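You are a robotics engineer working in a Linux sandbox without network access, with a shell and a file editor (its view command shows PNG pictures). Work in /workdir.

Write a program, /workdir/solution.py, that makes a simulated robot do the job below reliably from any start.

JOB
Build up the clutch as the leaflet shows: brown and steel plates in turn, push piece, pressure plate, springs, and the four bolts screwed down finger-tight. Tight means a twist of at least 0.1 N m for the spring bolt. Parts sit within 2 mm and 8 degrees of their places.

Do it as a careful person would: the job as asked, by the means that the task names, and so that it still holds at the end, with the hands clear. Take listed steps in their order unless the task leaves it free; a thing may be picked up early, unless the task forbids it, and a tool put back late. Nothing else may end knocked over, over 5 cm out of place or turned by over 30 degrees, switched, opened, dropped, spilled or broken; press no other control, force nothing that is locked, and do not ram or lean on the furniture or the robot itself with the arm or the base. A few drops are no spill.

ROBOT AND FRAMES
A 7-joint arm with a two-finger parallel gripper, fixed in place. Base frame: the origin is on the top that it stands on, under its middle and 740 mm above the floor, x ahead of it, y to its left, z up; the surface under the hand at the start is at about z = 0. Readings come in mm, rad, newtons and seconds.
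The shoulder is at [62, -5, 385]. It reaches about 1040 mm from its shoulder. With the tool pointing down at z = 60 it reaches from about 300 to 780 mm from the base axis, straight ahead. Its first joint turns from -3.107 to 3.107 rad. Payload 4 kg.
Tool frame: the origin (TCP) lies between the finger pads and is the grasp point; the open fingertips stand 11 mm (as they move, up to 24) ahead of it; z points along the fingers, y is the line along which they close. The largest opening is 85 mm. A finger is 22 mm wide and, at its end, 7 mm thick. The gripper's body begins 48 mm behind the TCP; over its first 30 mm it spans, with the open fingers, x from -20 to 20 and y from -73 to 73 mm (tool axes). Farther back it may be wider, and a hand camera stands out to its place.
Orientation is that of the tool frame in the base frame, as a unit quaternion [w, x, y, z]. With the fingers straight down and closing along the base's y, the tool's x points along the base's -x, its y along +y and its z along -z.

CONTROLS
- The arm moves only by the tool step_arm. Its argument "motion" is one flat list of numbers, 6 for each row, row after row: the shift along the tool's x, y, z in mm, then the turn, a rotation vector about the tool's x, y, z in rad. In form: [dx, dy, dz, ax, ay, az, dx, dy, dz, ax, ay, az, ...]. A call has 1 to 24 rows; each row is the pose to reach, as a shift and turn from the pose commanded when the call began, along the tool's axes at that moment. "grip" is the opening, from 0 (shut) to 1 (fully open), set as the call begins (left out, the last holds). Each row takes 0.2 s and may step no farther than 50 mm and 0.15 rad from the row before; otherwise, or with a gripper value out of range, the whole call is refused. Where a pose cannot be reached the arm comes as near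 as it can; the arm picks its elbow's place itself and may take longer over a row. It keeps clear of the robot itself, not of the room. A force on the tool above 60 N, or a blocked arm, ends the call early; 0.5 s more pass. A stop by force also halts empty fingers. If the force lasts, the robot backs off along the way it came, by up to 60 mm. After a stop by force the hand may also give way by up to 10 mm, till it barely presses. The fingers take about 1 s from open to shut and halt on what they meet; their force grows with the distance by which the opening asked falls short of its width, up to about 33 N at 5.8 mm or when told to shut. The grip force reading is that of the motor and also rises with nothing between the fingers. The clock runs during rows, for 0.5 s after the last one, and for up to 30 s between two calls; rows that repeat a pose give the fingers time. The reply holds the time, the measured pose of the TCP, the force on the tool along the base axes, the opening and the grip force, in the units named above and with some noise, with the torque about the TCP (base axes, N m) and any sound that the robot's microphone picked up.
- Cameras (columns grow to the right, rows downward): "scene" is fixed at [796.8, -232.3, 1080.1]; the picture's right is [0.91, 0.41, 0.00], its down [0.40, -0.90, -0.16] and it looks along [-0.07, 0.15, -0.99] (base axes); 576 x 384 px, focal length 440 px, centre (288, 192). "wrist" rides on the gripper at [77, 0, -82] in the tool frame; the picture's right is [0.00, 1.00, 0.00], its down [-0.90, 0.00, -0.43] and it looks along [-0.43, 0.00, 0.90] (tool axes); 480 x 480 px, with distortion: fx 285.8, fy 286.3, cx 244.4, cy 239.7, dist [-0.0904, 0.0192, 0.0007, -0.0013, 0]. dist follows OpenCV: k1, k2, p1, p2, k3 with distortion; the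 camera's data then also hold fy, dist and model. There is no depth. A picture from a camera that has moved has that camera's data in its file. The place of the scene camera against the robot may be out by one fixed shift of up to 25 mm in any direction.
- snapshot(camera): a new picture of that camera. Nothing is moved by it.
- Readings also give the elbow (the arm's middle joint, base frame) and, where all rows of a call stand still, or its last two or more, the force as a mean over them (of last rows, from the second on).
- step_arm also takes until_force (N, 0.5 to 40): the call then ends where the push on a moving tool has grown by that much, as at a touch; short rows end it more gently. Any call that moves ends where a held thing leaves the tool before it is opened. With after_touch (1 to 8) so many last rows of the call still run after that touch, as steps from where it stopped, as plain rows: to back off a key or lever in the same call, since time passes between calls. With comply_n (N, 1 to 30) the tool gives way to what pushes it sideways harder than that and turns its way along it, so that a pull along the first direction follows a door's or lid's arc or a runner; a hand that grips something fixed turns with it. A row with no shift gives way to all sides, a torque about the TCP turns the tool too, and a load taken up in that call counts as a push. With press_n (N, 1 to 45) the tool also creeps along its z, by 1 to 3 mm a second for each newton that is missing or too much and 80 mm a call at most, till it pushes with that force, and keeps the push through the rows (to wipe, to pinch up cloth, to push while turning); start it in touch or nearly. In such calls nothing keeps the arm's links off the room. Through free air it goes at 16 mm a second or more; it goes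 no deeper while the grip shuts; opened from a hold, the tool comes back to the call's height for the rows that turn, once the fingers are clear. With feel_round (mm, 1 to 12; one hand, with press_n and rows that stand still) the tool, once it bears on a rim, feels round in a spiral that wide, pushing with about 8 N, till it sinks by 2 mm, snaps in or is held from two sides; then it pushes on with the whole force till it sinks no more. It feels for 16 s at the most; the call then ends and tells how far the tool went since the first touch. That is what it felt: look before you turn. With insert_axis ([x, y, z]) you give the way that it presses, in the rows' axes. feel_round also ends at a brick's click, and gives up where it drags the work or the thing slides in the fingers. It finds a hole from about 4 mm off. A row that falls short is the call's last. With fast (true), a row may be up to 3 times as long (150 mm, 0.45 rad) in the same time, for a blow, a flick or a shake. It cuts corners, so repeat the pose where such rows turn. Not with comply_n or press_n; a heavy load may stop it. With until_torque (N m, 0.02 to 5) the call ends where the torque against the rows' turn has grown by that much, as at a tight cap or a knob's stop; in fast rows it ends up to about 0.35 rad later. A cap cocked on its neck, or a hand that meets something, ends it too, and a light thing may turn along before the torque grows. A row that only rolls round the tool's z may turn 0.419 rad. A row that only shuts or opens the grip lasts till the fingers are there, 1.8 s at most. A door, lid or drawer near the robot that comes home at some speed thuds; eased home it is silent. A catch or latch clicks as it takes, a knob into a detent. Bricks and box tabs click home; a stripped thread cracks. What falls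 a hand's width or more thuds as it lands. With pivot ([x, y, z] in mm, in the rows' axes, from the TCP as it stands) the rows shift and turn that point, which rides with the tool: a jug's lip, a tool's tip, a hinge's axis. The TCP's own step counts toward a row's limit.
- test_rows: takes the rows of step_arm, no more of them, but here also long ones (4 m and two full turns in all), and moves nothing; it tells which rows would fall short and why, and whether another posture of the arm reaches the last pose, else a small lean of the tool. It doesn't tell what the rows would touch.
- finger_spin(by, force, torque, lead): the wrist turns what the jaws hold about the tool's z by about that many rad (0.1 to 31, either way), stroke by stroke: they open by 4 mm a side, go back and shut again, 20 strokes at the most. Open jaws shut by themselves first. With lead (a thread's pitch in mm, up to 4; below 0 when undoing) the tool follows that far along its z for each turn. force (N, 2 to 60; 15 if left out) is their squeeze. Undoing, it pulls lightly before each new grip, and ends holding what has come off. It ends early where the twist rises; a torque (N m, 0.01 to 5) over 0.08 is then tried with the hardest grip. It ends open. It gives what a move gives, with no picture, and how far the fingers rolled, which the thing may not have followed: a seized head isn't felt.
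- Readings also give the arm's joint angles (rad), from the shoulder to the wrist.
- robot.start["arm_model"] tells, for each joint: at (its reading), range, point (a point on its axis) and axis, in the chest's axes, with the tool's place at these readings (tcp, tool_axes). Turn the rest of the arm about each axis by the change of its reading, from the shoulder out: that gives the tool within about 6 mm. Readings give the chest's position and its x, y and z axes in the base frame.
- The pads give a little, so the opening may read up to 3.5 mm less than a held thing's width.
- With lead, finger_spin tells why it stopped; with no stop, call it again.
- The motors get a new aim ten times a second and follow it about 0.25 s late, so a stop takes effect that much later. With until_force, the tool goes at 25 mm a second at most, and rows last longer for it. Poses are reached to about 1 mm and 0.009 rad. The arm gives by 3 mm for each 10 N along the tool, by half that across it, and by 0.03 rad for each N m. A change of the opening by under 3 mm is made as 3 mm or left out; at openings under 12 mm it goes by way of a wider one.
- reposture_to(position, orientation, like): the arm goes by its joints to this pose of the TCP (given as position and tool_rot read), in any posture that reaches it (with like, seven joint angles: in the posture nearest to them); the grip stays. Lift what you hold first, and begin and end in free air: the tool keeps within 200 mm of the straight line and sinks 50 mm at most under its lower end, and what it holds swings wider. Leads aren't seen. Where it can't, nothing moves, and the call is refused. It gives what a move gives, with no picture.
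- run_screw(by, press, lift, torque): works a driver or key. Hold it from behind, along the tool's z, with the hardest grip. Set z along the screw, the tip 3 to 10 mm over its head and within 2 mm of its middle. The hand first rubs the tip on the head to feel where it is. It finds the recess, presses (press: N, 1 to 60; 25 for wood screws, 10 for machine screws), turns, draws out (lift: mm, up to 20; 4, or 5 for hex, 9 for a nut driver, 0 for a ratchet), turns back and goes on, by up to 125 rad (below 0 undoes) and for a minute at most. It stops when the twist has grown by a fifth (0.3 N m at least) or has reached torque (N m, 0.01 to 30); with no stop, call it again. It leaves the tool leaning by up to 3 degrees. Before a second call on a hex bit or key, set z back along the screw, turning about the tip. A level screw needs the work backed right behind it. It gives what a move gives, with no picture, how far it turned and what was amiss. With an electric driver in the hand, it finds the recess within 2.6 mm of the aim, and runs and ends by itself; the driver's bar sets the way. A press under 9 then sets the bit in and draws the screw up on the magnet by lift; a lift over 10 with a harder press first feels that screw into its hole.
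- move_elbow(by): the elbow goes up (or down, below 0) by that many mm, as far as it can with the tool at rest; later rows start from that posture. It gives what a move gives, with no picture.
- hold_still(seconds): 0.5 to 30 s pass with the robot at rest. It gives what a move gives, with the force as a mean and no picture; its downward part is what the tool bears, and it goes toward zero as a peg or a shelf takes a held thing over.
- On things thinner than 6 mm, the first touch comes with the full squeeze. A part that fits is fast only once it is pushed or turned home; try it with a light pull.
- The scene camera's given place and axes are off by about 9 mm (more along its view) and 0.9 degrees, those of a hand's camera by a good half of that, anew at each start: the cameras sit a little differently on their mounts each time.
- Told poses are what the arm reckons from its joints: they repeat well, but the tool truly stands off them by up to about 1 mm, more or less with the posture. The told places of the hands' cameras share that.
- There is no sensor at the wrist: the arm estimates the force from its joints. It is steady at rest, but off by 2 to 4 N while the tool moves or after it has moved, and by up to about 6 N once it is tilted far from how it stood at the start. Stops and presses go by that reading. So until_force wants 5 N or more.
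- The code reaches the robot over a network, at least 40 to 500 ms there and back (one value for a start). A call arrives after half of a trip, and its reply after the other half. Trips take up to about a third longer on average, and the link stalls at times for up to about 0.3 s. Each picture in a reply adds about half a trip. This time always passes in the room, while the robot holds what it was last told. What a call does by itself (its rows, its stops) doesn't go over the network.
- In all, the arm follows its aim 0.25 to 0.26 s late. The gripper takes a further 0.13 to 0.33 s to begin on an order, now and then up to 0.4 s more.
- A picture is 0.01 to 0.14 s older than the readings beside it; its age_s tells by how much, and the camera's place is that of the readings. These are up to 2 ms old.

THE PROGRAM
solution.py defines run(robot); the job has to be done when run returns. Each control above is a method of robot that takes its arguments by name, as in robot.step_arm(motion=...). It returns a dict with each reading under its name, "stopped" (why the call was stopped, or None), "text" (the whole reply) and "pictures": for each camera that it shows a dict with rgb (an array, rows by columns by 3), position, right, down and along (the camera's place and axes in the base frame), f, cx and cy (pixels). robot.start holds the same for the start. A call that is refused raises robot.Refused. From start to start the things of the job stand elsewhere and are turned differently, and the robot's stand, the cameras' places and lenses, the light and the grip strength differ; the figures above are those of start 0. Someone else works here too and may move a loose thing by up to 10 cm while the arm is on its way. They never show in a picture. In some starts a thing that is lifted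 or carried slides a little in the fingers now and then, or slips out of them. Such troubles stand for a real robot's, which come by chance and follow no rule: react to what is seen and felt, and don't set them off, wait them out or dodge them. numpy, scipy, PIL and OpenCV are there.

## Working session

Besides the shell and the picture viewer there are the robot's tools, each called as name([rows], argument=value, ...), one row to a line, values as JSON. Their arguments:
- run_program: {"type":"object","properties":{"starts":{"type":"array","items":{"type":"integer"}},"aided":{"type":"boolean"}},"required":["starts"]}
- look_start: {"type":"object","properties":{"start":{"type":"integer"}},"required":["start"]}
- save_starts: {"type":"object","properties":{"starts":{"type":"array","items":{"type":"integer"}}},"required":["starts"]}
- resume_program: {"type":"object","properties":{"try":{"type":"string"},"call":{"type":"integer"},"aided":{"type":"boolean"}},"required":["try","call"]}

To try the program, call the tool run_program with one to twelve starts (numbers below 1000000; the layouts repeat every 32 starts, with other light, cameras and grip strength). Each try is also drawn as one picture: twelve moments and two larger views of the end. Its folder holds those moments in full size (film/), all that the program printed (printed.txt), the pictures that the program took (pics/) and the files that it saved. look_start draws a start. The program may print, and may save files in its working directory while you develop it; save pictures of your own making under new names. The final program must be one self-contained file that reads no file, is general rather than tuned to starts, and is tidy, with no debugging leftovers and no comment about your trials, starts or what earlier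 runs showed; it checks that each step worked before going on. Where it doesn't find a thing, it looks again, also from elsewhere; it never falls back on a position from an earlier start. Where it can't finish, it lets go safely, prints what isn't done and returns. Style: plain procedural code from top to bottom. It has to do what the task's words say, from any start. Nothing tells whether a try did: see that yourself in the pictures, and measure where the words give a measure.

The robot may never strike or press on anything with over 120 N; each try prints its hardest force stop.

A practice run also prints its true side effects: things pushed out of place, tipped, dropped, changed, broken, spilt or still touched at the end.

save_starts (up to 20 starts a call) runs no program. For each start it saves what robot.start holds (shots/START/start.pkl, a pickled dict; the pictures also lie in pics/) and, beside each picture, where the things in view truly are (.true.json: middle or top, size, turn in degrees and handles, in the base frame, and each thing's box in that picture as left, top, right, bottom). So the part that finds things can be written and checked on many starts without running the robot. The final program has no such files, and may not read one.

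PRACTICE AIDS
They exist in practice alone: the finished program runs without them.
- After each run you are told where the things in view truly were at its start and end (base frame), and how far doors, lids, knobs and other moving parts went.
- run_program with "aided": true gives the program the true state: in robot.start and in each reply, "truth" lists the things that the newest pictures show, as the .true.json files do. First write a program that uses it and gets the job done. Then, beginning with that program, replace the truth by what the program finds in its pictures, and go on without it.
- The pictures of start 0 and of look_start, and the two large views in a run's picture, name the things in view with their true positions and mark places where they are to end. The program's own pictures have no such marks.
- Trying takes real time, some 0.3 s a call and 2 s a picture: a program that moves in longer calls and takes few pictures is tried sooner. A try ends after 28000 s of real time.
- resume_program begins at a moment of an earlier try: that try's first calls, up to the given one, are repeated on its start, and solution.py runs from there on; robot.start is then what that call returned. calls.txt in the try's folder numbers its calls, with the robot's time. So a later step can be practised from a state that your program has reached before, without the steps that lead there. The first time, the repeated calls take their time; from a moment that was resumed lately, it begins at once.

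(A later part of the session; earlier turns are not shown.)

```bash
cd /workdir; cat src/6_work.py; cat dev/rec.py; cat dev/lg.sh; cat dev/off.py; cat dev/ed.py
```

```text
# ---------------------------------------------------------------- taking and putting

def grip_seen(plate, grip):
    """Measures how a plate sits in the fingers: the tool's pose in the plate's frame, or None if unclear."""
    pictures, axes = [take_picture()], S.tool[:3, :3]
    expected = S.tool @ np.linalg.inv(grip)
    pose, quality = refit(pictures, plate.kind, expected, (1.5, 0.5, 0.3, 0.03, 0.05, 0.05), axes=axes)
    if quality < 0.62 or distance(pose, expected) > 2:
        tips, least = S.tool @ pose_of((0, 0, tip_reach(S.width) - 5)), max(quality + 0.08, 0.5)
        shifts = np.array([(x, 0, z) for x, z in product(np.arange(-8, 9, 2.0), np.arange(-2, 9, 2.0))]) @ axes.T
        trials = [(tips @ pose_of(turn=(droop, swing, 0)) @ np.linalg.inv(tips) @ expected, shifts)
                  for droop, swing in product((-0.06, 0, 0.06), np.arange(-40, 41, 5) * DEG)]
        for trial in likeliest(pictures, plate.kind, trials, 7):
            trial = refit(pictures, plate.kind, trial, (2, 1, 2, 0.03, 0.08, 0.08), (5, 3), axes)[0]
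            trial, trial_quality = refit(pictures, plate.kind, best_yaw(pictures, plate.kind, trial),
                                         (1, 1, 1, 0.02, 0.05, 0.05), axes=axes)
            if trial_quality > least:
                pose, quality, least = trial, trial_quality, trial_quality
    plate.pose, plate.quality = pose, quality
    return np.linalg.inv(pose) @ S.tool if quality > 0.38 else None


def grasp(tool, width, sink=0.0):
    """Lowers the open fingers to a pose and shuts them. Tells whether they hold a thing this wide."""
    opening = S.width
    for aside in (0, 1.2, -1.2):
        goal = tool @ pose_of((0, aside, 0))
        if move(backed_off(goal, 14), 15):
            break
        settle_at(backed_off(goal, 14))
        if feel_to(goal) < 1.2 + sink:
            settle_at(goal)
            set_grip(0)
            if abs(S.width - width) < 3:
                return True
            set_grip(opening)
            break
    move(backed_off(S.aim, 30), 10)
    return False


def close_on(part, pick):
    """Takes a last look at a part and shuts the fingers on it. Tells whether they hold it."""
    if not travel(viewpoint(part.pose @ pick.grip), pick.opening):
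        return False
    pose, part.quality = refit([take_picture()], part.kind, part.pose, (1.5, 1.5, 0.2, 0, 0, 0.02))
    tool = pose @ pick.grip
    if part.quality < 0.3 or not grasp(tool, pick.width, pick.sink):
        S.failed_grips.append(tool)
        part.misgrips += 1
        return False
    part.pose = moved_to(pose, pose[:3, 3] + tool[:3, 1] * local(tool, S.tool[:3, 3])[1])
    return True


def holding():
    return S.holding and S.width > 2.5


def let_go():
    set_grip(S.width + 5)
    move(backed_off(S.aim, 30), 8)


def set_down():
    """Lowers what the hand holds until it touches, and lets go."""
    feel_to(raised(S.aim, -200), 3)
    let_go()


def feel_in():
    """Feels round for the hole or post that the held part has just missed."""
    down = -S.aim[2, :3]
    reply = S.robot.step_arm(motion=[0.0] * 12, press_n=8, feel_round=3, insert_axis=down.tolist())
    S.aim = None
    note(reply)


def at_seat(pose, seat, within):
    return np.linalg.norm((pose - seat)[:2, 3]) < within and lean_of(pose) < 25 * DEG


def lower(tool, threading, searching):
    """Lowers a held part until the tool is at this pose. A bolt has to be felt to meet its thread."""
    feel_to(raised(tool, -4.5 * threading), 1.5 if threading else 2.0)
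    if searching and S.tool[2, 3] - tool[2, 3] > 3 and holding():
        feel_in()
    return holding() and abs(S.tool[2, 3] - tool[2, 3]) < 3


def put_back(plate, taken_at, relief):
    """Takes a plate that hangs askew in the fingers back to where it lay, high over everything."""
    S.failed_grips.append(taken_at)
    if np.linalg.norm((taken_at - S.aim)[:2, 3]) > 25:
        *way, above = route(S.aim, taken_at, hand_points(S.width), relief, 100)
        move(above, 30, via=way)
    feel_to(raised(taken_at, 1), 3)


def carry(part, plan, seat):
    """Lifts a gripped part and brings it to its seat or to a rest. Tells whether it got there."""
    reliefs, grip, origin = reliefs_without(part), np.linalg.inv(part.pose) @ S.tool, part.pose
    goals, misses, taken_at = plan.goals, 0, S.aim
    move(backed_off(S.aim, 22), 6)
    S.basket_in_doubt = True
    for _ in range(10):
        if not holding():
            break
        if part.kind in PLATES and (grip := grip_seen(part, grip)) is None:
            put_back(part, taken_at, reliefs[14])
            part.pose = origin
            return True
        put = (best_put(part.kind, grip, plan.width, S.aim, goals, reliefs)
               or best_put(part.kind, grip, plan.width, S.aim, goals, reliefs, leeway=4))
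        if put is None or misses > 2:
            goals, misses = rests_for(part, seat, reliefs) + [(origin, 20.0, 15.0)], 0
            continue
        tool = put.pose @ grip
        if np.linalg.norm((tool - S.aim)[:2, 3]) > 6 or np.linalg.norm(turn_of(tool.T @ S.aim)) > 0.1:
            move(put.route[-1], 30, via=put.route[:-1])
            continue
        settle_at(moved_to(tool, (*tool[:2, 3], S.aim[2, 3])))
        hover, fitting = S.aim, at_seat(put.goal, seat, 1)
        threading = fitting and part.kind == "bolt"
        if lower(tool, threading, fitting and misses and part.kind not in RINGS):
            part.pose = S.tool @ np.linalg.inv(grip) if threading else moved_to(put.pose, put.goal[:3, 3])
            return True
        misses += 1
        move(hover, 6)
    if holding():
        set_down()
    part.pose, part.measured = S.tool @ np.linalg.inv(grip), False
    return False


def slide_home(plate, seat):
    """Presses both open fingertips on a plate that hangs over its seat, and slides it until it drops."""
    top = placed(plate.pose, SHAPES[plate.kind][0][2] * UP)
    turn = wrapped(heading_of(seat) - heading_of(plate.pose), PERIODS[plate.kind])
    heading = bearing_of(top)
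    if lean_of(plate.pose) > 2 * DEG:
        heading += wrapped(np.arctan2(plate.pose[1, 2], plate.pose[0, 2]) + np.pi / 2 - heading, np.pi)
    tool = moved_to(hand_down(heading), top + tip_reach(85) * UP)
    if not travel(raised(tool, 14 + 50 * np.sin(lean_of(plate.pose))), 85):
        return
    feel_to(raised(tool, -3), 1.5)
    home = moved_to(spin(turn) @ S.aim, (*seat[:2, 3], S.aim[2, 3]))
    poses = [between(S.aim, home, share) for share in np.linspace(0, 1, 12)]
    poses += [home @ spin(0.04 * np.sin(k * np.pi / 4)) for k in range(9)]
    note(S.robot.step_arm(motion=rows_to(poses), press_n=6))
    S.aim = S.tool
    move(raised(S.aim, 40), 10)
    plate.pose = seat


def drag_clear(part):
    """Presses the shut fingertips on a part that cannot be gripped where it lies, and slides it clear."""
    tool, shift = drag_for(part) or (None, None)
    if tool is None or not travel(raised(tool, 30), 0):
        return
    feel_to(raised(tool, -3), 1.5)
    pressing = raised(S.tool, -2)
    move(moved_to(pressing, pressing[:3, 3] + shift), 3, via=[pressing])
    move(raised(S.aim, 40), 10)
    part.pose, part.misgrips = moved_to(part.pose, part.pose[:3, 3] + 0.7 * shift), 0


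def in_line(bolt):
    """Whether the held bolt's axis is the one about which the fingers spin."""
    x, y, _ = local(S.tool, bolt.pose[:3, 3])
    return np.hypot(x, y) < 1.2 and bolt.pose[:3, 2] @ S.tool[:3, 2] < -np.cos(3 * DEG)


def take_head(bolt, seat):
    """Grips the head of a bolt that stands in its post, from straight above. Tells whether it is held."""
    level, width = HOLDS["bolt"][:2]
    heading = bearing_of(seat[:3, 3])
    heading += wrapped(heading_of(bolt.pose) - heading, PERIODS["bolt"])
    for height in (np.clip(bolt.pose[2, 3] - seat[2, 3], 0, THREAD), 0):
        bolt.pose = moved_to(spin(heading), raised(seat, height)[:3, 3])
        tool = pad_on(placed(bolt.pose, level * UP), heading, 0, 0, 3.5, width)
        if travel(raised(tool, 40), width + 8) and grasp(tool, width):
            return True
    return False


def screw_down(bolt, seat):
    """Spins a bolt in its post until the twist rises to finger-tight. Tells whether a bolt was there."""
    if holding() and not in_line(bolt):
        let_go()
    if not holding() and not take_head(bolt, seat):
        return False
    grip, stopped = np.linalg.inv(bolt.pose) @ S.tool, None
    while not stopped and bolt.pose[2, 3] > seat[2, 3] - 4:
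        reply = S.robot.finger_spin(by=25, force=20, torque=TIGHT, lead=PITCH)
        S.aim, stopped = None, reply["stopped"]
        note(reply)
        sunk = bolt.pose[2, 3] - (S.tool @ np.linalg.inv(grip))[2, 3]
        bolt.pose = raised(bolt.pose, -sunk)
        if sunk < 0.5:
            break
    bolt.tight = "torque" in (stopped or "")
    move(raised(S.aim, 30), 8)
    return True


# ---------------------------------------------------------------- the job

def leaflet_steps():
    """The kinds of part in the order of the leaflet, each with its place in the basket's frame."""
    steps, level = [], STACK_FOOT
    for kind in (RINGS * 4)[:7]:
        half = SHAPES[kind][0][2] + 0.15
        steps.append((kind, (level + half) * UP))
        level += 2 * half
    steps += [("push piece", HUB_FLOOR * UP), ("pressure plate", level * UP)]
    return steps + [(kind, post + height * UP) for kind, height in (("spring", 86.2), ("bolt", 99.3)) for post in POSTS]


def sits(part, seat):
    x, y, z = local(seat, part.pose[:3, 3])
    upright = lean_of(part.pose) < (3 if part.kind in PLATES else 12) * DEG
    return np.hypot(x, y) < 3 and abs(z) < 3.5 and upright and (part.tight or part.kind != "bolt")


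def turn_in_line(part):
    """The order in which like parts are taken: what lies on other things, then row by row."""
    x, y, z = local(S.board, part.pose[:3, 3])
    on_top = part.kind in RINGS and z > RAIL_TOP + 4
    return not in_basket(part), part.tries, not part.measured, not on_top, round(y / 100), abs(x)


def find(kind, seat, afresh):
    """A loose part of this kind, measured from close by. Looks again, from other sides, if it has to."""
    for turn in (None, 0.0, 1.3, -1.3)[afresh:]:
        if turn is not None:
            survey(turn)
        loose = sorted((part for part in S.parts if part.kind == kind), key=turn_in_line)
        if sum(part.measured for part in loose + S.fitted if part.kind == kind) < COUNTS[kind]:
            fallen = new_part(kind, moved_to(seat, (*S.basket[:2, 3], seat[2, 3])))
            if examine(fallen, seat, 45, turn or 0.0):
                S.parts.append(fallen)
                return fallen
        for part in loose + S.spares[kind]:
            expected = part.measured
            if examine(part, seat, turn=turn or 0.0):
                S.parts = [other for other in S.parts if other is not part] + [part]
                S.spares[kind] = [other for other in S.spares[kind] if other is not part]
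                return part
            if expected and turn is None:
                break
    raise RuntimeError(f"no loose {kind} was found")


def advance(part, seat):
    """Takes a part one step nearer to being fitted. Tells whether it is known where it then is."""
    if part.kind == "bolt" and at_seat(part.pose, seat, 4):
        return screw_down(part, seat)
    if part.kind in PLATES and at_seat(part.pose, seat, 9) and part.tries % 4:
        slide_home(part, seat)
    elif part.misgrips > 2 or (plan := plan_for(part, seat)) is None:
        drag_clear(part)
        return examine(part, seat, 20)
    elif close_on(part, plan):
        arrived = carry(part, plan, seat)
        if part.kind == "bolt" and at_seat(part.pose, seat, 4):
            return screw_down(part, seat)
        if not arrived:
            return False
        let_go()
    return examine(part, seat)


def put_on(kind, place):
    """Brings a part of this kind to its place in the basket, and sees that it sits there."""
    part = find(kind, S.basket @ place, False)
    for _ in range(14):
        if S.basket_in_doubt and not in_basket(part):
            follow_basket(look_at(posts_pose()[:3, 3], 165, ((15, 0),)))
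        seat = S.basket @ place
        if sits(part, seat):
            S.parts = [other for other in S.parts if other is not part]
            S.fitted.append(part)
            return part
        part.tries += 1
        if not advance(part, seat):
            part = find(kind, seat, True)
        elif part.tries % 4 == 0 and not in_basket(part):
            part = find(kind, seat, False)
    raise RuntimeError(f"a {kind} could not be brought to its seat")


def run(robot):
    begin(robot)
    try:
        locate_basket()
        calibrate()
        survey()
        for kind, place in leaflet_steps():
            put_on(kind, pose_of(place))
        print("The clutch is built up and its four bolts are finger-tight.")
    except (RuntimeError, robot.Refused) as trouble:
        if holding():
            set_down()
        missing = [f"{count - done} x {kind}" for kind, count in COUNTS.items()
                   if (done := sum(part.kind == kind for part in S.fitted)) < count]
        print(f"Not finished: {trouble}. Still to be fitted: {', '.join(missing)}.")
    move(raised(S.aim, 80))


# ======================= dev recorder
import pickle as _pk, time as _time, os as _os, builtins as _bi, traceback as _tb, sys as _sys
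np.set_printoptions(precision=2,suppress=True,linewidth=200)
_LOG=open('log.txt','a'); _CALLS=open('rec.txt','a'); _N=[0,0,0.0]
START=int(_os.getcwd().split('start')[-1]) if 'start' in _os.getcwd() else -1
def log(*a): _bi.print(f'[{_N[0]} {_N[2]:.0f}s p{_N[1]}]',*a,file=_LOG,flush=True)
_SKIP=('time_s','position','tool_rot','force','ft_torque','width','finger_force','joint angles','elbow','chest position','chest axes',"joints allow a turn about the tool's z of",'mean force')
class _Rec:
    def __init__(s,r):
        s.r=r; s.Refused=r.Refused; s.start=dict(r.start)
        if 'arm_model' not in s.start: s.start['arm_model']=_pk.load(open('/workdir/shots/0/start.pkl','rb'))['arm_model']
    def __getattr__(s,name):
        def call(**k):
            fs=[]; f=_sys._getframe(1)
            while f and f.f_code.co_name!='run': fs.append(f.f_code.co_name); f=f.f_back
            who='<'.join(fs[:4])
            try: r=getattr(s.r,name)(**k)
            except s.Refused as e: log('REFUSED',name,who,str(e)[:200]); raise
            _N[0]+=1
            if name=='snapshot':
                p=dict(r['pictures'][k['camera']]); p['png']=cv2.imencode('.png',p.pop('rgb'))[1]
                _pk.dump(dict(shot=p,tool=S.tool,width=S.width if k['camera']=='wrist' else None,mount=S.mount,board=getattr(S,'board',None),basket=getattr(S,'basket',None),wood=getattr(S,'wood',None),truth=r.get('truth'),who=who,call=_N[0]),open(f'p{_N[1]:03d}.pkl','wb'))
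                S.truth=r.get('truth'); _bi.print(_N[0],'pic',_N[1],who,file=_CALLS,flush=True); _N[1]+=1
            elif 'position' in r:
                _N[2]=r['time_s']; ex=[l[:110] for l in r['text'].split('\n') if l.split(':')[0] not in _SKIP]
                o={a:b for a,b in k.items() if a not in('motion','position','orientation','like')}
                _bi.print(_N[0],r['time_s'],name,who,o,np.array(r['position']),'w',r['width'],'F',r['force'],'q',np.array(r['joint angles']),ex,file=_CALLS,flush=True)
                if r['stopped'] and 'until_force' not in k and name!='finger_spin': log('STOP',name,who,r['stopped'][:90],np.array(r['position']))
            return r
        return call
_NAME={'friction plate':'friction plate','steel plate':'steel clutch plate','pressure plate':'pressure plate','push piece':'brass push piece','spring':'clutch spring','bolt':'spring bolt'}
_MID={'pressure plate':12.25,'push piece':1.15,'bolt':-2.05}
def _d(part):
    c=placed(part.pose,_MID.get(part.kind,0)*UP); b=np.linalg.inv(S.board)@part.pose
    s=f"{part.kind[:6]} {b[:3,3].round(1)} L{lean_of(part.pose)/DEG:.0f} y{wrapped(heading_of(b),PERIODS.get(part.kind,1e-9))/DEG:.0f} q{getattr(part,'quality',0):.2f}"
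    T=[t for t in getattr(S,'truth',None) or [] if t['name']==_NAME[part.kind]]
    if T:
        t=min(T,key=lambda t:np.linalg.norm(t['centre']-c)); s+=f" |err {(c-t['centre']).round(1)} L{t['tilt']} y{wrapped(heading_of(part.pose)-t['yaw']*DEG,PERIODS.get(part.kind,1e-9))/DEG:.0f}"
    return s
def _wrap(name,after):
    f=globals()[name]
    def g(*a,**k):
        r=f(*a,**k); after(r,*a,**k); return r
    globals()[name]=g
def _plan(pl,part,seat):
    if pl is None: return log(' plan NONE')
    a=part.pose@pl.grip; b=pl.put.pose@pl.grip
    log(f' plan {"direct" if at_seat(pl.put.goal,seat,1) else "rest"} {pl.cost:.1f}+{pl.put.cost:.1f} w{pl.width}/{pl.opening} tilt {180-lean_of(a)/DEG:.0f}->{180-lean_of(b)/DEG:.0f} to',local(S.board,pl.put.pose[:3,3]).round(1),f'L{lean_of(pl.put.pose)/DEG:.0f}')
def _grip(g,part,old):
    if g is None: return log('  held UNCLEAR',_d(part))
    d=np.linalg.inv(old)@g; log('  held',_d(part),'moved',(np.linalg.inv(g)[:3,3]-np.linalg.inv(old)[:3,3]).round(1),(turn_of(d)/DEG).round(1))
_wrap('examine',lambda r,part,*a,**k: log(' exam',r,_d(part)))
_wrap('plan_for',_plan); _wrap('grip_seen',_grip)
_wrap('close_on',lambda r,part,*a: log('  close',r,'w',S.width,_d(part)))
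_wrap('carry',lambda r,part,*a: r or log('  CARRY FAILED',_d(part)))
_wrap('feel_to',lambda r,*a,**k: r>1.5 and _sys._getframe(2).f_code.co_name!='lower' and log('  short',round(r,1)))
_wrap('screw_down',lambda r,b,s: log('  SCREWED',r,b.tight,local(S.board,b.pose[:3,3])))
_wrap('lower',lambda r,tool,*a: (a[0] or not r) and log('  lower',r,round(S.tool[2,3]-tool[2,3],1)))
_wrap('slide_home',lambda r,*a: log('  SLIDE_HOME'))
_wrap('feel_in',lambda r: log('  FEEL_IN',S.tool[:3,3]))
_wrap('put_on',lambda r,*a: log('DONE',len(S.fitted),r.kind))
_wrap('calibrate',lambda r: log('cal',S.board[:3,3],round(heading_of(S.board)/DEG,2)))
_wrap('survey',lambda r,*a: log('SURVEY',' '.join(f"{p.kind[:2]}({local(S.board,p.pose[:3,3])[0]:.0f},{local(S.board,p.pose[:3,3])[1]:.0f},{p.pose[2,3]:.0f}"+(f' L{lean_of(p.pose)/DEG:.0f}' if lean_of(p.pose)>.06 else '')+(f' q{p.quality:.2f}' if p.quality<.6 else '')+')' for p in S.parts)))
def print(*a): log('PRINT',*a); _bi.print(*a)
_run=run
def run(robot):
    t=_time.process_time()
    try: _run(_Rec(robot))
    except Exception: log(_tb.format_exc())
    log('cpu',round(_time.process_time()-t),'MB',__import__('resource').getrusage(0).ru_maxrss//1024)
# ---- dev: forced drops, to practise recovery (starts 1000..1999 only)
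import random as _rnd
_R=_rnd.Random(START); _move=move; _DROPS={}
_CH={'friction plate':.12,'steel plate':.15,'pressure plate':.7,'push piece':.9,'spring':.45,'bolt':.3}
def move(goal,step=40.0,via=(),**o):
    f=_sys._getframe(1)
    if 1000<=START<2000 and f.f_code.co_name=='carry' and len(via)>4 and _DROPS.get(len(S.fitted),0)<1:
        _DROPS[len(S.fitted)]=1; part=f.f_locals['part']
        if START%3==0 and len(S.fitted)<2:
            x,y=work_grid(); G=placed(S.board,np.dstack([x,y,0*x])); H=f.f_locals['reliefs'][0][cells_of(G)]; grip=f.f_locals['grip']
            flat=((abs(H-S.board[2,3])<1)&(y>-235)&(abs(x)<470)).astype(np.uint8); flat[0]=flat[-1]=0; flat[:,0]=flat[:,-1]=0
            G=placed(S.board,np.array([(a,152,1.5) for a in range(-330,331,30)],float))
            G=[g for g in G if f.f_locals['reliefs'][0][cells_of(level_grid(g,63,3))].max()<g[2] and 400<np.hypot(*g[:2])<800]
            put=G and best_put(part.kind,grip,S.width,S.aim,[(moved_to(S.board,g),np.linalg.norm(g-part.pose[:3,3])/100,12) for g in G],f.f_locals['reliefs'])
            if put:
                _move(put.route[-1],30,via=put.route[:-1]); feel_to(put.pose@grip); let_go(); log('  FORCED FLOOR',local(S.board,put.pose[:3,3])); return 'dropped'
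        elif _R.random()<_CH[part.kind]:
            P=[*via,goal]; k=min(len(P)-1,int(len(P)*_R.random()**1.3*1.1)); _move(P[k],step,via=P[:k]); set_grip(S.width+6)
            log('  FORCED DROP',part.kind,local(S.board,(S.tool@np.linalg.inv(f.f_locals['grip']))[:3,3]).round()); return 'dropped'
    return _move(goal,step,via,**o)
_fb=follow_basket
def follow_basket(p):
    b=S.basket; _fb(p)
    if S.basket is not b: log('  BASKET',local(S.board,S.basket[:3,3])[:2],round(wrapped(heading_of(S.basket)-heading_of(S.board))/DEG,1))
    elif S.basket_in_doubt: log('  BASKET UNSEEN')
_wrap('drag_for',lambda r,p: log('  DRAG',r and ((r[1]@S.board[:3,:3]).round(),round(180-lean_of(r[0])/DEG))))
_wrap('put_back',lambda r,*a: log('  PUT_BACK'))
#!/bin/bash
# usage: lg.sh RUN [from] [count]
sed -e 's/; the commanded.*//' -e 's/  */ /g' -e 's/\[ /[/g' -e 's/ \]/]/g' -e 's/ exam True/ ex/' -e 's/ close True/ cl/' /workdir/runs/$1/log.txt | tail -n +${2:-1} | head -${3:-400} | cut -c1-${4:-330}
import sys,time,pickle,glob,os; sys.path.insert(0,'/workdir/dev')
from tru import *
from mont import mont
for _f in sorted(glob.glob('/workdir/src/[0-9]_*.py')): exec(compile(open(_f).read(),_f,'exec'))
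np.set_printoptions(precision=2,suppress=True,linewidth=200)
_st=pickle.load(open('/workdir/shots/0/start.pkl','rb')); S.aim=None; S.failed_grips=[]; S.table_edge=-290; S.fitted=[]; S.spares={}; S.leaflet_foot=95.; S.parts=[]; S.mount=np.eye(4); measure_arm(_st); note(_st)
def raw(run,n): return pickle.load(open(f'/workdir/runs/{run}/p{n:03d}.pkl','rb'))
def load(run,n,mount=None):
    d=raw(run,n); sh=d['shot']; sh['rgb']=cv2.imdecode(sh['png'],1); S.tool=d['tool']; S.mount=d['mount'] if mount is None else mount
    if d['board'] is not None: S.board=d['board']; S.basket=d.get('basket',d['board'])
    if d.get('wood') is not None: S.wood=d['wood']
    p=prepared(sh,d['width']); p.rgb=sh['rgb']; p.truth=d['truth']; p.who=d['who']; return p
def count(run): return len(glob.glob(f'/workdir/runs/{run}/p[0-9]*.pkl'))
def drawn(p,items=(),scale=2,around=None,half=60,gamma=1,mask=False):
    im=(255*(p.rgb/255.)**gamma).astype(np.uint8)
    if mask: im[...,2]=np.where(p.free,im[...,2],160)
    im=cv2.resize(im,None,fx=scale,fy=scale,interpolation=cv2.INTER_CUBIC)
    for pts,col in items:
        for u in project(p,pts).reshape(-1,2): cv2.circle(im,tuple(int(round(((x+.5)*scale-.5)*16)) for x in u),14,col,-1,cv2.LINE_AA,4)
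    if around is not None:
        u=(project(p,np.array(around,float))*scale).astype(int); h=int(half*scale); im=np.pad(im,((h,h),(h,h),(0,0)))
        u=u.clip(0,im.shape[0]-2*h); im=im[u[1]:u[1]+2*h,u[0]:u[0]+2*h]
    return im
def out(ims,cols): mont(ims,'/workdir/v/a.png',cols,1)
import re
def closeups(run,name):
    o=[]
    for l in open(f'/workdir/runs/{run}/log.txt'):
        m=re.match(r'\[\d+ \d+s p(\d+)\] seen (\d) (.*) \[(.*)\] (\S+) (\S+)',l)
        if m and name in m[3] and m[2]=='2': o.append(((int(m[1])-2,int(m[1])-1),np.array(eval(m[4])),float(m[5]),float(m[6])))
    return o
RUNS=sorted(r for r in os.listdir('/workdir/runs') if r[:3] in('014','015') and r!='014_start5')
def truth_of(run):
    T={}
    for n in range(count(run)):
        for t in raw(run,n)['truth'] or []: T[tuple(t['centre'])]=t
    return list(T.values())
def overview_of(run): return [load(run,n) for n in range(count(run)) if 'overview' in raw(run,n)['who']]
N={'friction plate':'friction plate','steel clutch plate':'steel plate','pressure plate':'pressure plate','brass push piece':'push piece','clutch spring':'spring','spring bolt':'bolt'}
def survey_before(run,pn):
    "the pictures of the survey that ended before picture number pn"
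    ns=[]; n=pn-1
    while 'survey' in raw(run,n)['who']: ns.append(n); n-=1
    return [load(run,k) for k in sorted(ns)]
def setup(run,fitted=0):
    n=0
    while 'survey' not in raw(run,n)['who']: n+=1
    while 'survey' in raw(run,n)['who']: n+=1
    P=survey_before(run,n); S.leaflet_foot=95.; S.table_edge=-290; measure_wood(P); measure_table(P)
    S.fitted=[new_part(k,S.basket@pose_of(pl),1) for k,pl in leaflet_steps()[:fitted]]
    return (lambda k,pl:(k,S.basket@pose_of(pl)))(*leaflet_steps()[fitted])
def show_parts(): print(' '.join(f"{p.kind[:2]}({local(S.board,p.pose[:3,3])[0]:.0f},{local(S.board,p.pose[:3,3])[1]:.0f},{p.pose[2,3]:.0f} L{lean_of(p.pose)/DEG:.0f} q{p.quality:.2f})" for p in S.parts))
def edit(f,*pairs):
    f='/workdir/'+f; s=open(f).read()
    for a,b in pairs:
        assert a in s,(f,a); s=s.replace(a,b)
    open(f,'w').write(s)
def swap(f,start,end,new):
    f='/workdir/'+f; s=open(f).read(); i=s.index(start); j=s.index(end,i+1) if end else len(s)
    open(f,'w').write(s[:i]+new+s[j:])
```

```bash
cd /workdir; grep -n "FORCED DROP push" runs/023_start1038/log.txt runs/023_start1055/log.txt runs/023_start1044/log.txt; dev/lg.sh 023_start1055 | awk '/DONE 7/{f=1} f' | head -50 | cut -c1-220
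```

```text
runs/023_start1038/log.txt:70:[381 714s p104]   FORCED DROP push piece [  0.  -0. 125.]
runs/023_start1055/log.txt:63:[327 522s p87]   FORCED DROP push piece [ 19. -56. 100.]
runs/023_start1044/log.txt:58:[294 487s p76]   FORCED DROP push piece [ -0.  -1. 125.]
[308 496s p83] DONE 7 friction plate
[315 504s p86] ex push p [37.9 -110.9 28.5] L0 y-0 q0.68 |err [-0.1 0.5 -0.8] L0 y0
[315 504s p86] plan direct 0.3+0.9 w11.7/19.7 tilt 0->0 to [0. 0. 67.5] L0
[324 517s p87] cl w 12.0 push p [37.3 -110.7 28.5] L0 y0 q0.71 |err [0.2 -0.1 -0.8] L0 y-0
[327 522s p87] FORCED DROP push piece [19. -56. 100.]
[327 522s p87] CARRY FAILED push p [18.9 -55.9 100.3] L0 y-0 q0.71 |err [-25.5 -51.9 71.] L0 y0
[347 545s p96] SURVEY pr(180,8,22) sp(-25,-152,25) sp(25,-152,25) sp(75,-152,27) sp(-88,-142,25) bo(28,-246,15) bo(127,-246,14) bo(-42,-244,15) bo(61,-205,29)
[353 571s p99] ex push p [8.5 -38.8 77.3] L102 y0 q0.49 |err [0.4 0.5 2.6] L93 y0
[353 571s p99] plan rest 5.7+12.2 w7/15 tilt 0->0 to [72. -96. 21.6] L102
[366 607s p100] cl w 7.6 push p [8. -38.5 77.3] L102 y-0 q0.65 |err [0.5 0. 2.6] L93 y0
[384 636s p103] ex push p [73.6 -95.3 20.5] L98 y0 q0.55 |err [0.2 1.5 -1.1] L101 y0
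[386 643s p104] plan rest 4.4+12.3 w18/26 tilt 0->4 to [72. -96. 21.6] L102
[398 662s p105] cl w 17.6 push p [73.2 -95. 20.5] L98 y0 q0.57 |err [0.2 1.1 -1.1] L101 y0
[415 692s p108] ex push p [72.2 -95.6 22.] L105 y0 q0.54 |err [0.3 0.8 0.2] L101 y0
[417 700s p109] plan rest 4.4+12.2 w18/26 tilt 0->3 to [72. -96. 21.6] L102
[429 720s p110] cl w 17.6 push p [72.9 -95.5 22.] L105 y0 q0.70 |err [-0.3 1.2 0.2] L101 y0
[443 743s p113] ex push p [72. -95.9 22.3] L102 y0 q0.49 |err [-0.3 0.9 0.6] L101 y0
[445 751s p114] plan rest 4.4+12.2 w18/26 tilt 0->0 to [72. -96. 21.6] L102
[455 769s p115] cl w 17.6 push p [71.9 -95.8 22.3] L102 y0 q0.62 |err [-0.3 0.7 0.6] L101 y-0
[472 796s p118] ex push p [71.4 -96.2 22.4] L102 y0 q0.49 |err [0.3 0.7 0.7] L101 y-0
[478 802s p121] ex push p [71.5 -95.9 21.7] L107 y-0 q0.53 |err [-0. 0.5 -0.] L101 y0
[480 810s p122] plan rest 4.4+12.2 w18/26 tilt 0->5 to [72. -96. 21.6] L102
[492 830s p123] cl w 17.6 push p [70.9 -95.5 21.7] L107 y0 q0.61 |err [0.1 -0.1 -0.] L101 y-0
[507 853s p126] ex push p [72.7 -95.2 21.] L102 y0 q0.61 |err [-0.8 0.3 -0.7] L101 y-0
[509 860s p127] plan rest 4.3+12.1 w18/26 tilt 0->0 to [72. -96. 21.6] L102
[524 881s p128] cl w 17.6 push p [72.5 -95.1 21.] L102 y0 q0.78 |err [-0.7 0. -0.7] L101 y-0
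[541 906s p131] ex push p [72.7 -95.7 21.4] L102 y-0 q0.57 |err [-0.4 -0.4 -0.3] L101 y0
[543 913s p132] plan rest 4.3+12.1 w18/26 tilt 0->0 to [72. -96. 21.6] L102
[558 933s p133] cl w 17.6 push p [73.1 -96.2 21.4] L102 y0 q0.72 |err [-0.4 0.2 -0.3] L101 y-0
[575 959s p136] ex push p [72.1 -95.5 21.] L104 y-0 q0.58 |err [-0.2 -0. -0.7] L101 y0
[577 966s p137] plan rest 4.3+12.1 w18/26 tilt 0->2 to [72. -96. 21.6] L102
[586 982s p138] cl w 17.6 push p [72.1 -95.5 21.] L104 y-0 q0.69 |err [-0.1 0. -0.7] L101 y0
[603 1007s p141] ex push p [72.8 -95.2 21.2] L104 y0 q0.62 |err [-0.8 0.2 -0.5] L101 y0
[609 1012s p144] ex push p [72.8 -95.6 21.] L104 y-0 q0.63 |err [-0.6 0.5 -0.8] L101 y-0
[611 1018s p145] plan rest 4.3+12.1 w18/26 tilt 0->2 to [72. -96. 21.6] L102
[620 1034s p146] cl w 17.6 push p [72.8 -95. 21.] L104 y0 q0.71 |err [-1. 0.2 -0.8] L101 y0
[637 1060s p149] ex push p [72.3 -96.4 21.3] L105 y0 q0.62 |err [-0.7 -0.2 -0.4] L101 y0
[639 1067s p150] plan rest 4.3+12.1 w18/26 tilt 0->3 to [72. -96. 21.6] L102
[651 1085s p151] cl w 17.6 push p [71.8 -96.5 21.3] L105 y-0 q0.68 |err [-0.3 -0.5 -0.4] L101 y-0
[665 1109s p154] ex push p [72.5 -95.1 21.3] L102 y-0 q0.58 |err [-0.7 -0. -0.4] L101 y0
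[667 1115s p155] plan rest 4.3+12.1 w18/26 tilt 0->0 to [72. -96. 21.6] L102
[680 1134s p156] cl w 17.6 push p [71.7 -95.4 21.2] L102 y-0 q0.73 |err [0.1 -0.3 -0.5] L101 y-0
[697 1160s p159] ex push p [72.4 -95.3 21.] L102 y0 q0.60 |err [-0.5 0.1 -0.7] L101 y-0
[699 1167s p160] plan rest 4.3+12.1 w18/26 tilt 0->0 to [72. -96. 21.6] L102
[711 1185s p161] cl w 17.6 push p [72.6 -95.3 21.] L102 y0 q0.70 |err [-0.6 0.2 -0.7] L101 y-0
[728 1210s p164] ex push p [72.4 -96.5 21.] L102 y0 q0.63 |err [-0.7 -0.1 -0.7] L101 y-0
[734 1216s p167] ex push p [72.3 -96.7 21.4] L105 y-0 q0.58 |err [-0.5 0. -0.3] L101 y0
[736 1223s p168] plan rest 4.3+12.1 w18/26 tilt 0->3 to [72. -96. 21.6] L102
[745 1239s p169] cl w 17.6 push p [72.3 -96.6 21.4] L105 y0 q0.71 |err [-0.5 -0.1 -0.3] L101 y-0
[759 1261s p172] ex push p [72.5 -95.5 20.6] L102 y0 q0.53 |err [-0.5 0.3 -1.1] L101 y0
```

```bash
cd /workdir; dev/lg.sh 023_start1038 | awk '/DONE 7/{f=1} f' | head -40 | cut -c1-220
```

```text
[360 678s p100] DONE 7 friction plate
[366 687s p103] ex push p [-0.3 -109.8 28.5] L0 y-0 q0.61 |err [0.3 0.2 -1.6] L0 y0
[366 687s p103] plan direct 0.3+0.7 w11.7/19.7 tilt 0->0 to [0. 0. 67.5] L0
[378 708s p104] cl w 11.9 push p [-0.7 -110.2 28.5] L0 y-0 q0.74 |err [-0.1 -0.2 -1.7] L0 y0
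[381 714s p104] FORCED DROP push piece [0. -0. 125.]
[381 714s p104] CARRY FAILED push p [0.2 -0.4 125.5] L0 y-0 q0.74 |err [0.6 109.6 95.3] L0 y-0
[404 750s p114] SURVEY pr(180,8,22) sp(75,-152,26 L4) sp(-25,-152,25) sp(-75,-152,26) sp(64,-99,24) bo(-39,-249,16) bo(24,-242,16) bo(-105,-250,15) bo(-60,-205,30)
[410 776s p117] exam False push p [0. 0. 65.5] L0 y-0 q0.41 |err [-0.6 -15. -6.6] L101 y-0
[428 829s p126] SURVEY pr(180,7,23) sp(-25,-152,25) sp(75,-152,27 L3) sp(-76,-152,24 L5 q0.59) sp(64,-100,26 q0.59) bo(-39,-249,16) bo(-105,-250,15) bo(24,-242,15) bo(-60,-206,29)
[434 857s p129] ex push p [0.9 13.5 74.1] L102 y-0 q0.47 |err [0.3 -0.4 0.6] L101 y-0
[434 857s p129] plan rest 6.9+12.3 w7/14 tilt 0->0 to [-92. -80. 21.6] L102
[437 887s p130] close False w 13.9 push p [0.9 13.5 74.1] L102 y-0 q0.06 |err [0.3 -0.4 0.6] L101 y-0
[445 902s p133] ex push p [0.8 14.5 73.6] L105 y0 q0.56 |err [0.3 0.6 0.] L101 y0
[445 902s p133] plan rest 8.1+12.3 w7/11.5 tilt 0->3 to [-92. -80. 21.6] L102
[459 930s p134] cl w 7.6 push p [0.7 14.8 73.6] L105 y0 q0.47 |err [0.2 0.9 0.] L101 y0
[474 956s p137] ex push p [-91.9 -79.3 20.8] L102 y0 q0.59 |err [0.6 -0.3 -0.7] L101 y0
[476 961s p138] plan rest 4.9+12.3 w18/26 tilt 0->0 to [-92. -80. 21.6] L102
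[487 984s p139] cl w 17.5 push p [-92.2 -78.9 20.8] L102 y-0 q0.69 |err [0.3 0.1 -0.7] L101 y0
[503 1009s p142] ex push p [-92. -80.9 20.9] L102 y0 q0.59 |err [0.5 0.1 -0.6] L101 y-0
[505 1013s p143] plan rest 4.8+12.3 w18/26 tilt 0->0 to [-92. -80. 21.6] L102
[514 1034s p144] cl w 17.5 push p [-92. -80.9 20.9] L102 y-0 q0.51 |err [0.5 0.1 -0.6] L101 y0
[531 1060s p147] ex push p [-92. -79.9 20.8] L102 y-0 q0.61 |err [0.4 0.1 -0.7] L101 y0
[537 1066s p150] ex push p [-91.9 -79.9 21.] L105 y-0 q0.66 |err [0.6 0. -0.6] L101 y0
[539 1070s p151] plan rest 4.5+12.3 w18/26 tilt 0->3 to [-92. -80. 21.6] L102
[552 1095s p152] cl w 17.5 push p [-91.8 -79.8 21.] L105 y-0 q0.74 |err [0.7 0.1 -0.6] L101 y0
[567 1120s p155] ex push p [-92.4 -80. 20.9] L102 y-0 q0.60 |err [0.1 -0. -0.6] L101 y0
[569 1124s p156] plan rest 4.9+12.3 w18/26 tilt 0->0 to [-92. -80. 21.6] L102
[579 1146s p157] cl w 17.5 push p [-92.6 -80.1 20.9] L102 y-0 q0.49 |err [-0.1 -0.1 -0.6] L101 y0
[594 1170s p160] ex push p [-92.4 -79.8 21.] L105 y0 q0.66 |err [0.1 0.1 -0.5] L101 y-0
[596 1175s p161] plan rest 4.5+12.3 w18/26 tilt 0->3 to [-92. -80. 21.6] L102
[608 1199s p162] cl w 17.5 push p [-92.4 -79.8 21.] L105 y-0 q0.65 |err [0.1 0.2 -0.5] L101 y-0
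[622 1222s p165] ex push p [-92.2 -79.8 21.] L102 y-0 q0.61 |err [0.2 0.2 -0.5] L101 y0
[624 1226s p166] plan rest 4.5+12.3 w18/26 tilt 0->0 to [-92. -80. 21.6] L102
[633 1247s p167] cl w 17.5 push p [-92.2 -79.5 21.] L102 y0 q0.72 |err [0.3 0.5 -0.5] L101 y0
[650 1273s p170] ex push p [-91.7 -80.4 21.3] L105 y-0 q0.63 |err [0.7 0.6 -0.3] L101 y-0
[656 1279s p173] ex push p [-91.9 -80.4 20.6] L102 y0 q0.59 |err [0.5 0.5 -0.9] L101 y0
[658 1283s p174] plan rest 4.8+12.3 w18/26 tilt 0->0 to [-92. -80. 21.6] L102
[669 1306s p175] cl w 17.5 push p [-91.4 -80.1 20.6] L102 y0 q0.76 |err [1. 0.9 -0.9] L101 y-0
[683 1330s p178] ex push p [-91.6 -80.8 21.2] L102 y0 q0.56 |err [-0.1 0.2 -0.3] L101 y0
[685 1334s p179] plan rest 4.5+12.3 w18/26 tilt 0->0 to [-92. -80. 21.6] L102
```

```bash
cd /workdir; dev/lg.sh 023_start1049 | awk '/DONE 12/{f=1} f' | head -34 | cut -c1-200; echo; dev/lg.sh 023_start1044 | awk '/DONE 7/{f=1} f' | grep -v SURVEY | head -70 | cut -c1-160
```

```text
[802 1444s p232] DONE 12 spring
[808 1450s p235] exam False spring [0. -0. 86.2] L0 y-0 q0.24 |err [17.7 -18.3 -0.4] L0 y0
[814 1471s p238] ex spring [-11.7 -88.8 22.5] L80 y0 q0.46 |err [0. -0.1 0.9] L90 y0
[814 1471s p238] plan NONE
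[814 1471s p238] DRAG (array([-40., 0., 0.]), 0)
[829 1520s p241] exam False spring [-39.7 -88.7 22.5] L80 y0 q0.41 |err [-28. -0.1 0.9] L90 y0
[849 1553s p251] SURVEY sp(-12,-89,22 L79) bo(-19,-224,29 L10) bo(-191,-241,16) bo(98,-244,15) bo(-96,-243,14)
[855 1581s p254] ex spring [-12.1 -89. 21.5] L83 y-0 q0.47 |err [-0.3 -0.3 -0.] L90 y-0
[855 1581s p254] plan NONE
[855 1581s p254] DRAG (array([-40., 0., 0.]), 0)
[871 1633s p257] exam False spring [-40.1 -89. 21.5] L83 y-0 q0.37 |err [-29.3 -0.3 -0.] L90 y-0
[892 1668s p267] SURVEY sp(-11,-89,22 L80) bo(97,-244,15) bo(-191,-241,15) bo(-96,-243,15) bo(-20,-225,28)
[898 1695s p270] ex spring [-11.7 -88.9 21.5] L82 y-0 q0.48 |err [-0.9 -0.2 -0.] L90 y-0
[898 1695s p270] plan NONE
[898 1695s p270] DRAG (array([-40., 0., 0.]), 0)
[914 1746s p273] exam False spring [-39.7 -88.8 21.5] L82 y-0 q0.45 |err [-28.9 -0.2 -0.] L90 y-0
[934 1781s p283] SURVEY sp(-11,-89,23 L79) bo(-19,-225,29 L8) bo(-191,-241,15) bo(98,-244,16) bo(-96,-243,14)
[940 1810s p286] ex spring [-11.3 -88.8 21.9] L83 y0 q0.51 |err [-0.6 -0.1 0.3] L90 y0
[940 1810s p286] plan NONE
[940 1810s p286] DRAG (array([-40., 0., 0.]), 0)
[956 1861s p289] exam False spring [-39.3 -88.8 21.9] L83 y0 q0.36 |err [-28.6 -0.1 0.3] L90 y0
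[976 1898s p299] SURVEY sp(-10,-89,24 L80) bo(-191,-241,15) bo(98,-244,16) bo(-20,-225,27 L4) bo(-97,-243,14)
[982 1928s p302] ex spring [-10.5 -89. 23.9] L80 y0 q0.49 |err [0.3 -0.3 2.3] L90 y-0
[982 1928s p302] plan NONE
[982 1928s p302] DRAG (array([-40., 0., 0.]), 0)
[998 1978s p305] exam False spring [-38.5 -88.9 23.9] L80 y0 q0.40 |err [-27.7 -0.3 2.3] L90 y-0
[1018 2011s p315] SURVEY sp(-10,-88,24 L80) bo(-191,-241,15) bo(-96,-243,14) bo(98,-244,15) bo(-20,-225,27)
[1024 2041s p318] ex spring [-10.2 -88.8 23.5] L80 y0 q0.50 |err [0.6 -0.2 1.9] L90 y0
[1024 2041s p318] plan NONE
[1024 2041s p318] DRAG (array([-40., 0., 0.]), 0)
[1040 2091s p321] exam False spring [-38.2 -88.8 23.5] L80 y0 q0.40 |err [-28.4 -0.2 1.9] L90 y0
[1060 2126s p331] SURVEY sp(-10,-89,24 L80) bo(-191,-241,15) bo(98,-244,15) bo(-20,-225,27) bo(-96,-243,15)
[1066 2156s p334] ex spring [-10.6 -88.9 21.8] L83 y0 q0.47 |err [-0.8 -0.2 0.2] L90 y-0
[1066 2156s p334] plan NONE

[272 454s p72] DONE 7 friction plate
[278 462s p75] ex push p [18.6 -109.3 30.8] L0 y0 q0.54 |err [0.3 -0.8 1.9] L7 y-0
[278 462s p75] plan direct 0.3+0.7 w11.7/19.7 tilt 0->0 to [0. 0. 67.5] L0
[291 481s p76] cl w 11.9 push p [18.8 -108.8 30.8] L0 y0 q0.74 |err [0.4 -0.3 1.9] L7 y0
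[294 487s p76] FORCED DROP push piece [-0. -1. 125.]
[294 487s p76] CARRY FAILED push p [-0.4 -0.7 125.] L0 y-0 q0.74 |err [-18.7 107.9 96.1] L7 y0
[323 536s p89] exam False push p [0. 0. 65.5] L0 y-0 q0.33 |err [-19.3 -3.5 -6.4] L86 y-0
[345 597s p100] exam False push p [0. 0. 65.5] L0 y-0 q0.44 |err [-19.3 -3.5 -6.4] L86 y-0
[369 667s p112] ex push p [18.5 2.2 74.7] L102 y0 q0.46 |err [0.4 -1.3 1.4] L86 y-0
[369 667s p112] plan NONE
[369 667s p112] DRAG (array([-20., -0., 0.]), 0)
[383 713s p115] ex push p [0.8 0.3 69.5] L102 y0 q0.50 |err [0.7 -0.1 -1.8] L95 y0
[383 713s p115] plan NONE
[383 713s p115] DRAG (array([-20., -0., 0.]), 0)
[388 734s p115] short 6.0
[400 753s p118] exam False push p [-13.2 0.3 69.5] L102 y0 q0.34 |err [-2.3 0.9 -3.8] L103 y0
[426 810s p131] ex push p [-11.8 -0.9 73.9] L102 y0 q0.48 |err [-1. -0.4 0.6] L103 y0
[426 810s p131] plan NONE
[426 810s p131] DRAG None
[432 837s p134] ex push p [-12. -0.8 73.6] L102 y-0 q0.50 |err [-1.2 -0.3 0.3] L103 y-0
[432 837s p134] plan NONE
[432 837s p134] DRAG None
[438 851s p137] ex push p [-11.8 -0.6 73.6] L102 y-0 q0.48 |err [-1. -0.1 0.3] L103 y-0
[438 851s p137] plan NONE
[438 851s p137] DRAG None
[444 864s p140] ex push p [-12. -0.8 73.4] L102 y-0 q0.48 |err [-1.2 -0.2 0.1] L103 y0
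[444 864s p140] plan NONE
[444 864s p140] DRAG None
[450 879s p143] ex push p [-12. -0.8 73.5] L102 y0 q0.50 |err [-1.1 -0.3 0.2] L103 y-0
[450 879s p143] plan NONE
[450 879s p143] DRAG None
[456 892s p146] ex push p [-12. -0.7 73.7] L102 y0 q0.49 |err [-1.1 -0.2 0.4] L103 y-0
[456 892s p146] plan NONE
[456 892s p146] DRAG None
[462 907s p149] ex push p [-12. -0.7 73.8] L102 y0 q0.47 |err [-1.2 -0.2 0.5] L103 y0
[462 907s p149] plan NONE
[462 907s p149] DRAG None
[468 920s p152] exam False push p [-12. -0.7 73.8] L102 y0 q0.44 |err [-1.2 -0.2 0.5] L103 y0
[494 981s p165] ex push p [-11.7 -0.8 74.1] L106 y0 q0.57 |err [-0.8 -0.3 0.7] L103 y0
[494 981s p165] plan NONE
[494 981s p165] DRAG (array([20., 0., 0.]), 0)
[509 1021s p168] ex push p [9.3 -0.4 74.] L102 y-0 q0.59 |err [-0.8 -0.9 0.7] L101 y0
[509 1021s p168] plan NONE
[509 1021s p168] DRAG None
[517 1036s p171] ex push p [9.2 -0.2 74.7] L104 y-0 q0.55 |err [-0.9 -0.7 1.4] L101 y0
[517 1036s p171] plan NONE
[517 1036s p171] DRAG (array([-40., -0., 0.]), 0)
[531 1074s p174] ex push p [1.5 -0.7 80.7] L175 y-0 q0.45 |err [-10.6 -1.1 6.5] L101 y0
[531 1074s p174] plan rest 10.0+14.5 w7/11.5 tilt 40->37 to [-92. -80. 21.6] L102
[535 1095s p175] close False w 11.9 push p [1.5 -0.7 80.7] L175 y-0 q0.11 |err [-10.6 -1.1 6.5] L101 y0
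[543 1106s p178] exam False push p [1.5 -0.7 80.7] L175 y-0 q0.42 |err [-10.6 -1.1 6.5] L101 y0
[569 1162s p191] exam False push p [0. 0. 65.5] L0 y-0 q0.40 |err [-12.3 -0.5 -6.4] L101 y-0
[591 1230s p202] exam False push p [0. 0. 65.5] L0 y-0 q0.44 |err [-12.3 -0.5 -6.4] L101 y-0
[615 1307s p214] exam False push p [0. 0. 65.5] L0 y-0 q0.37 |err [-12.3 -0.5 -6.4] L101 y-0
[615 1307s p214] PRINT Not finished: no loose push piece was found. Still to be fitted: 1 x pressure plate, 4 x spring, 1 x push piece, 4 x bolt.
[616 1330s p214] cpu 436 MB 383
```

```bash
cd /workdir; cat dev/t_plan.py; cat dev/tru.py; cat dev/stat.py
```

```text
exec(open('/workdir/dev/off.py').read())
for run in sys.argv[1:]:
    P=[load(run,n) for n in range(count(run)) if 'overview' in raw(run,n)['who']]; S.fitted=[]; measure_wood(P); measure_table(P); parts_in(P); print(run)
    for kind,place in leaflet_steps():
        seat=S.basket@pose_of(place)
        part=sorted([p for p in S.parts if p.kind==kind],key=turn_in_line)[0]
        for it in range(4):
            t0=time.time(); pl=plan_for(part,seat)
            s=f' {kind[:6]} {local(S.board,part.pose[:3,3]).round().astype(int)} L{lean_of(part.pose)/DEG:.0f} {time.time()-t0:.1f}s'
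            if pl is None: print(s,'NONE'); break
            a=part.pose@pl.grip; b=pl.put.pose@pl.grip; direct=at_seat(pl.put.goal,seat,1)
            if os.environ.get('ALL') or lean_of(part.pose)>.2 or not direct or pl.total>6:
                print(s,f'cost {pl.cost:.1f}+{pl.put.cost:.1f} w{pl.width} tilt {180-lean_of(a)/DEG:.0f}->{180-lean_of(b)/DEG:.0f} q',joints_for(a)[4:].round(1),joints_for(b)[4:].round(1),'z',pl.put.pose[2,3].round(1))
            if direct: break
            part.pose=pl.put.pose
        S.parts=[p for p in S.parts if p is not part]; part.pose=seat; part.measured=True; S.fitted.append(part)
import json,numpy as np
def frame(s):
    s%=32
    return ((453,-112.6),135) if s==5 else ((523,-42.6),135) if s in (1,8,11,12,16,21,23,28,31) else ((650,160),0) if s==24 else ((650,110),0)
def things(s):
    o=[];seen=set()
    for c in ('scene','wrist'):
        d=json.load(open(f'/workdir/shots/{s%32}/pics/000_{c}.true.json')); d=d['things'] if 'things' in d else list(d.values())[0]
        for t in d:
            if tuple(t['centre']) not in seen: seen.add(tuple(t['centre'])); o.append(t)
    return o
import re,sys,glob
for d in sorted(sum((glob.glob(f'/workdir/runs/{r}_start*') for r in sys.argv[1:]),[])):
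    o=[];cur=None
    for l in open(d+'/log.txt'):
        m=re.search(r'plan (\w+) .* w([\d.]+)/\S+ tilt (\d+)->(\d+)',l)
        if m: cur=f"{ {'21':'F','17.5':'B','15.5':'T','25.5':'P','11.7':'u','19.5':'s','13':'b','20.6':'r','6':'k','18':'R','7':'K'}[m[2]]}{m[3]}"+('*' if m[1]=='rest' else '')
        if 'close True' in l: o.append(' '+cur)
        if 'close False' in l: o.append(' '+cur+'(nogrip)')
        m=re.search(r'held .* q([\d.]+) \|err \[(.*?)\] L(\d+)',l)
        if m and (int(m[3])>2 or float(m[1])<.5): o.append(f':L{m[3]}'+('?' if float(m[1])<.5 else ''))
        if 'FORCED' in l: o.append('!F')
        if ' DRAG' in l: o.append('!drag'+'?'*('None' in l))
        if 'PUT_BACK' in l: o.append('!back')
        if 'BASKET' in l: o.append(' bk?' if 'UNSEEN' in l else ' BK')
        if 'CARRY FAILED' in l: o.append('!DROP')
        if 'lower False' in l: o.append('!miss')
        if 'SLIDE_HOME' in l: o.append('!slide')
        if 'FEEL_IN' in l: o.append('!feel')
        if 'exam False' in l: o.append(' ?ex')
        if 'SURVEY' in l and o: o.append(' SV')
        if 'plan NONE' in l: o.append(' NONE')
        if 'SCREWED' in l and 'True True' not in l: o.append('!loose')
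        if 'Traceback' in l: o.append(' CRASH')
        if 'Not finished' in l: o.append(' ***FAIL')
    print(d.split('/')[-1]+':',re.sub(r'( \S+|![a-z]+|:L\d+\??)(\1)+',lambda m:m[1]+'x%d'%(len(m[0])//len(m[1])),''.join(o))[:700])
```

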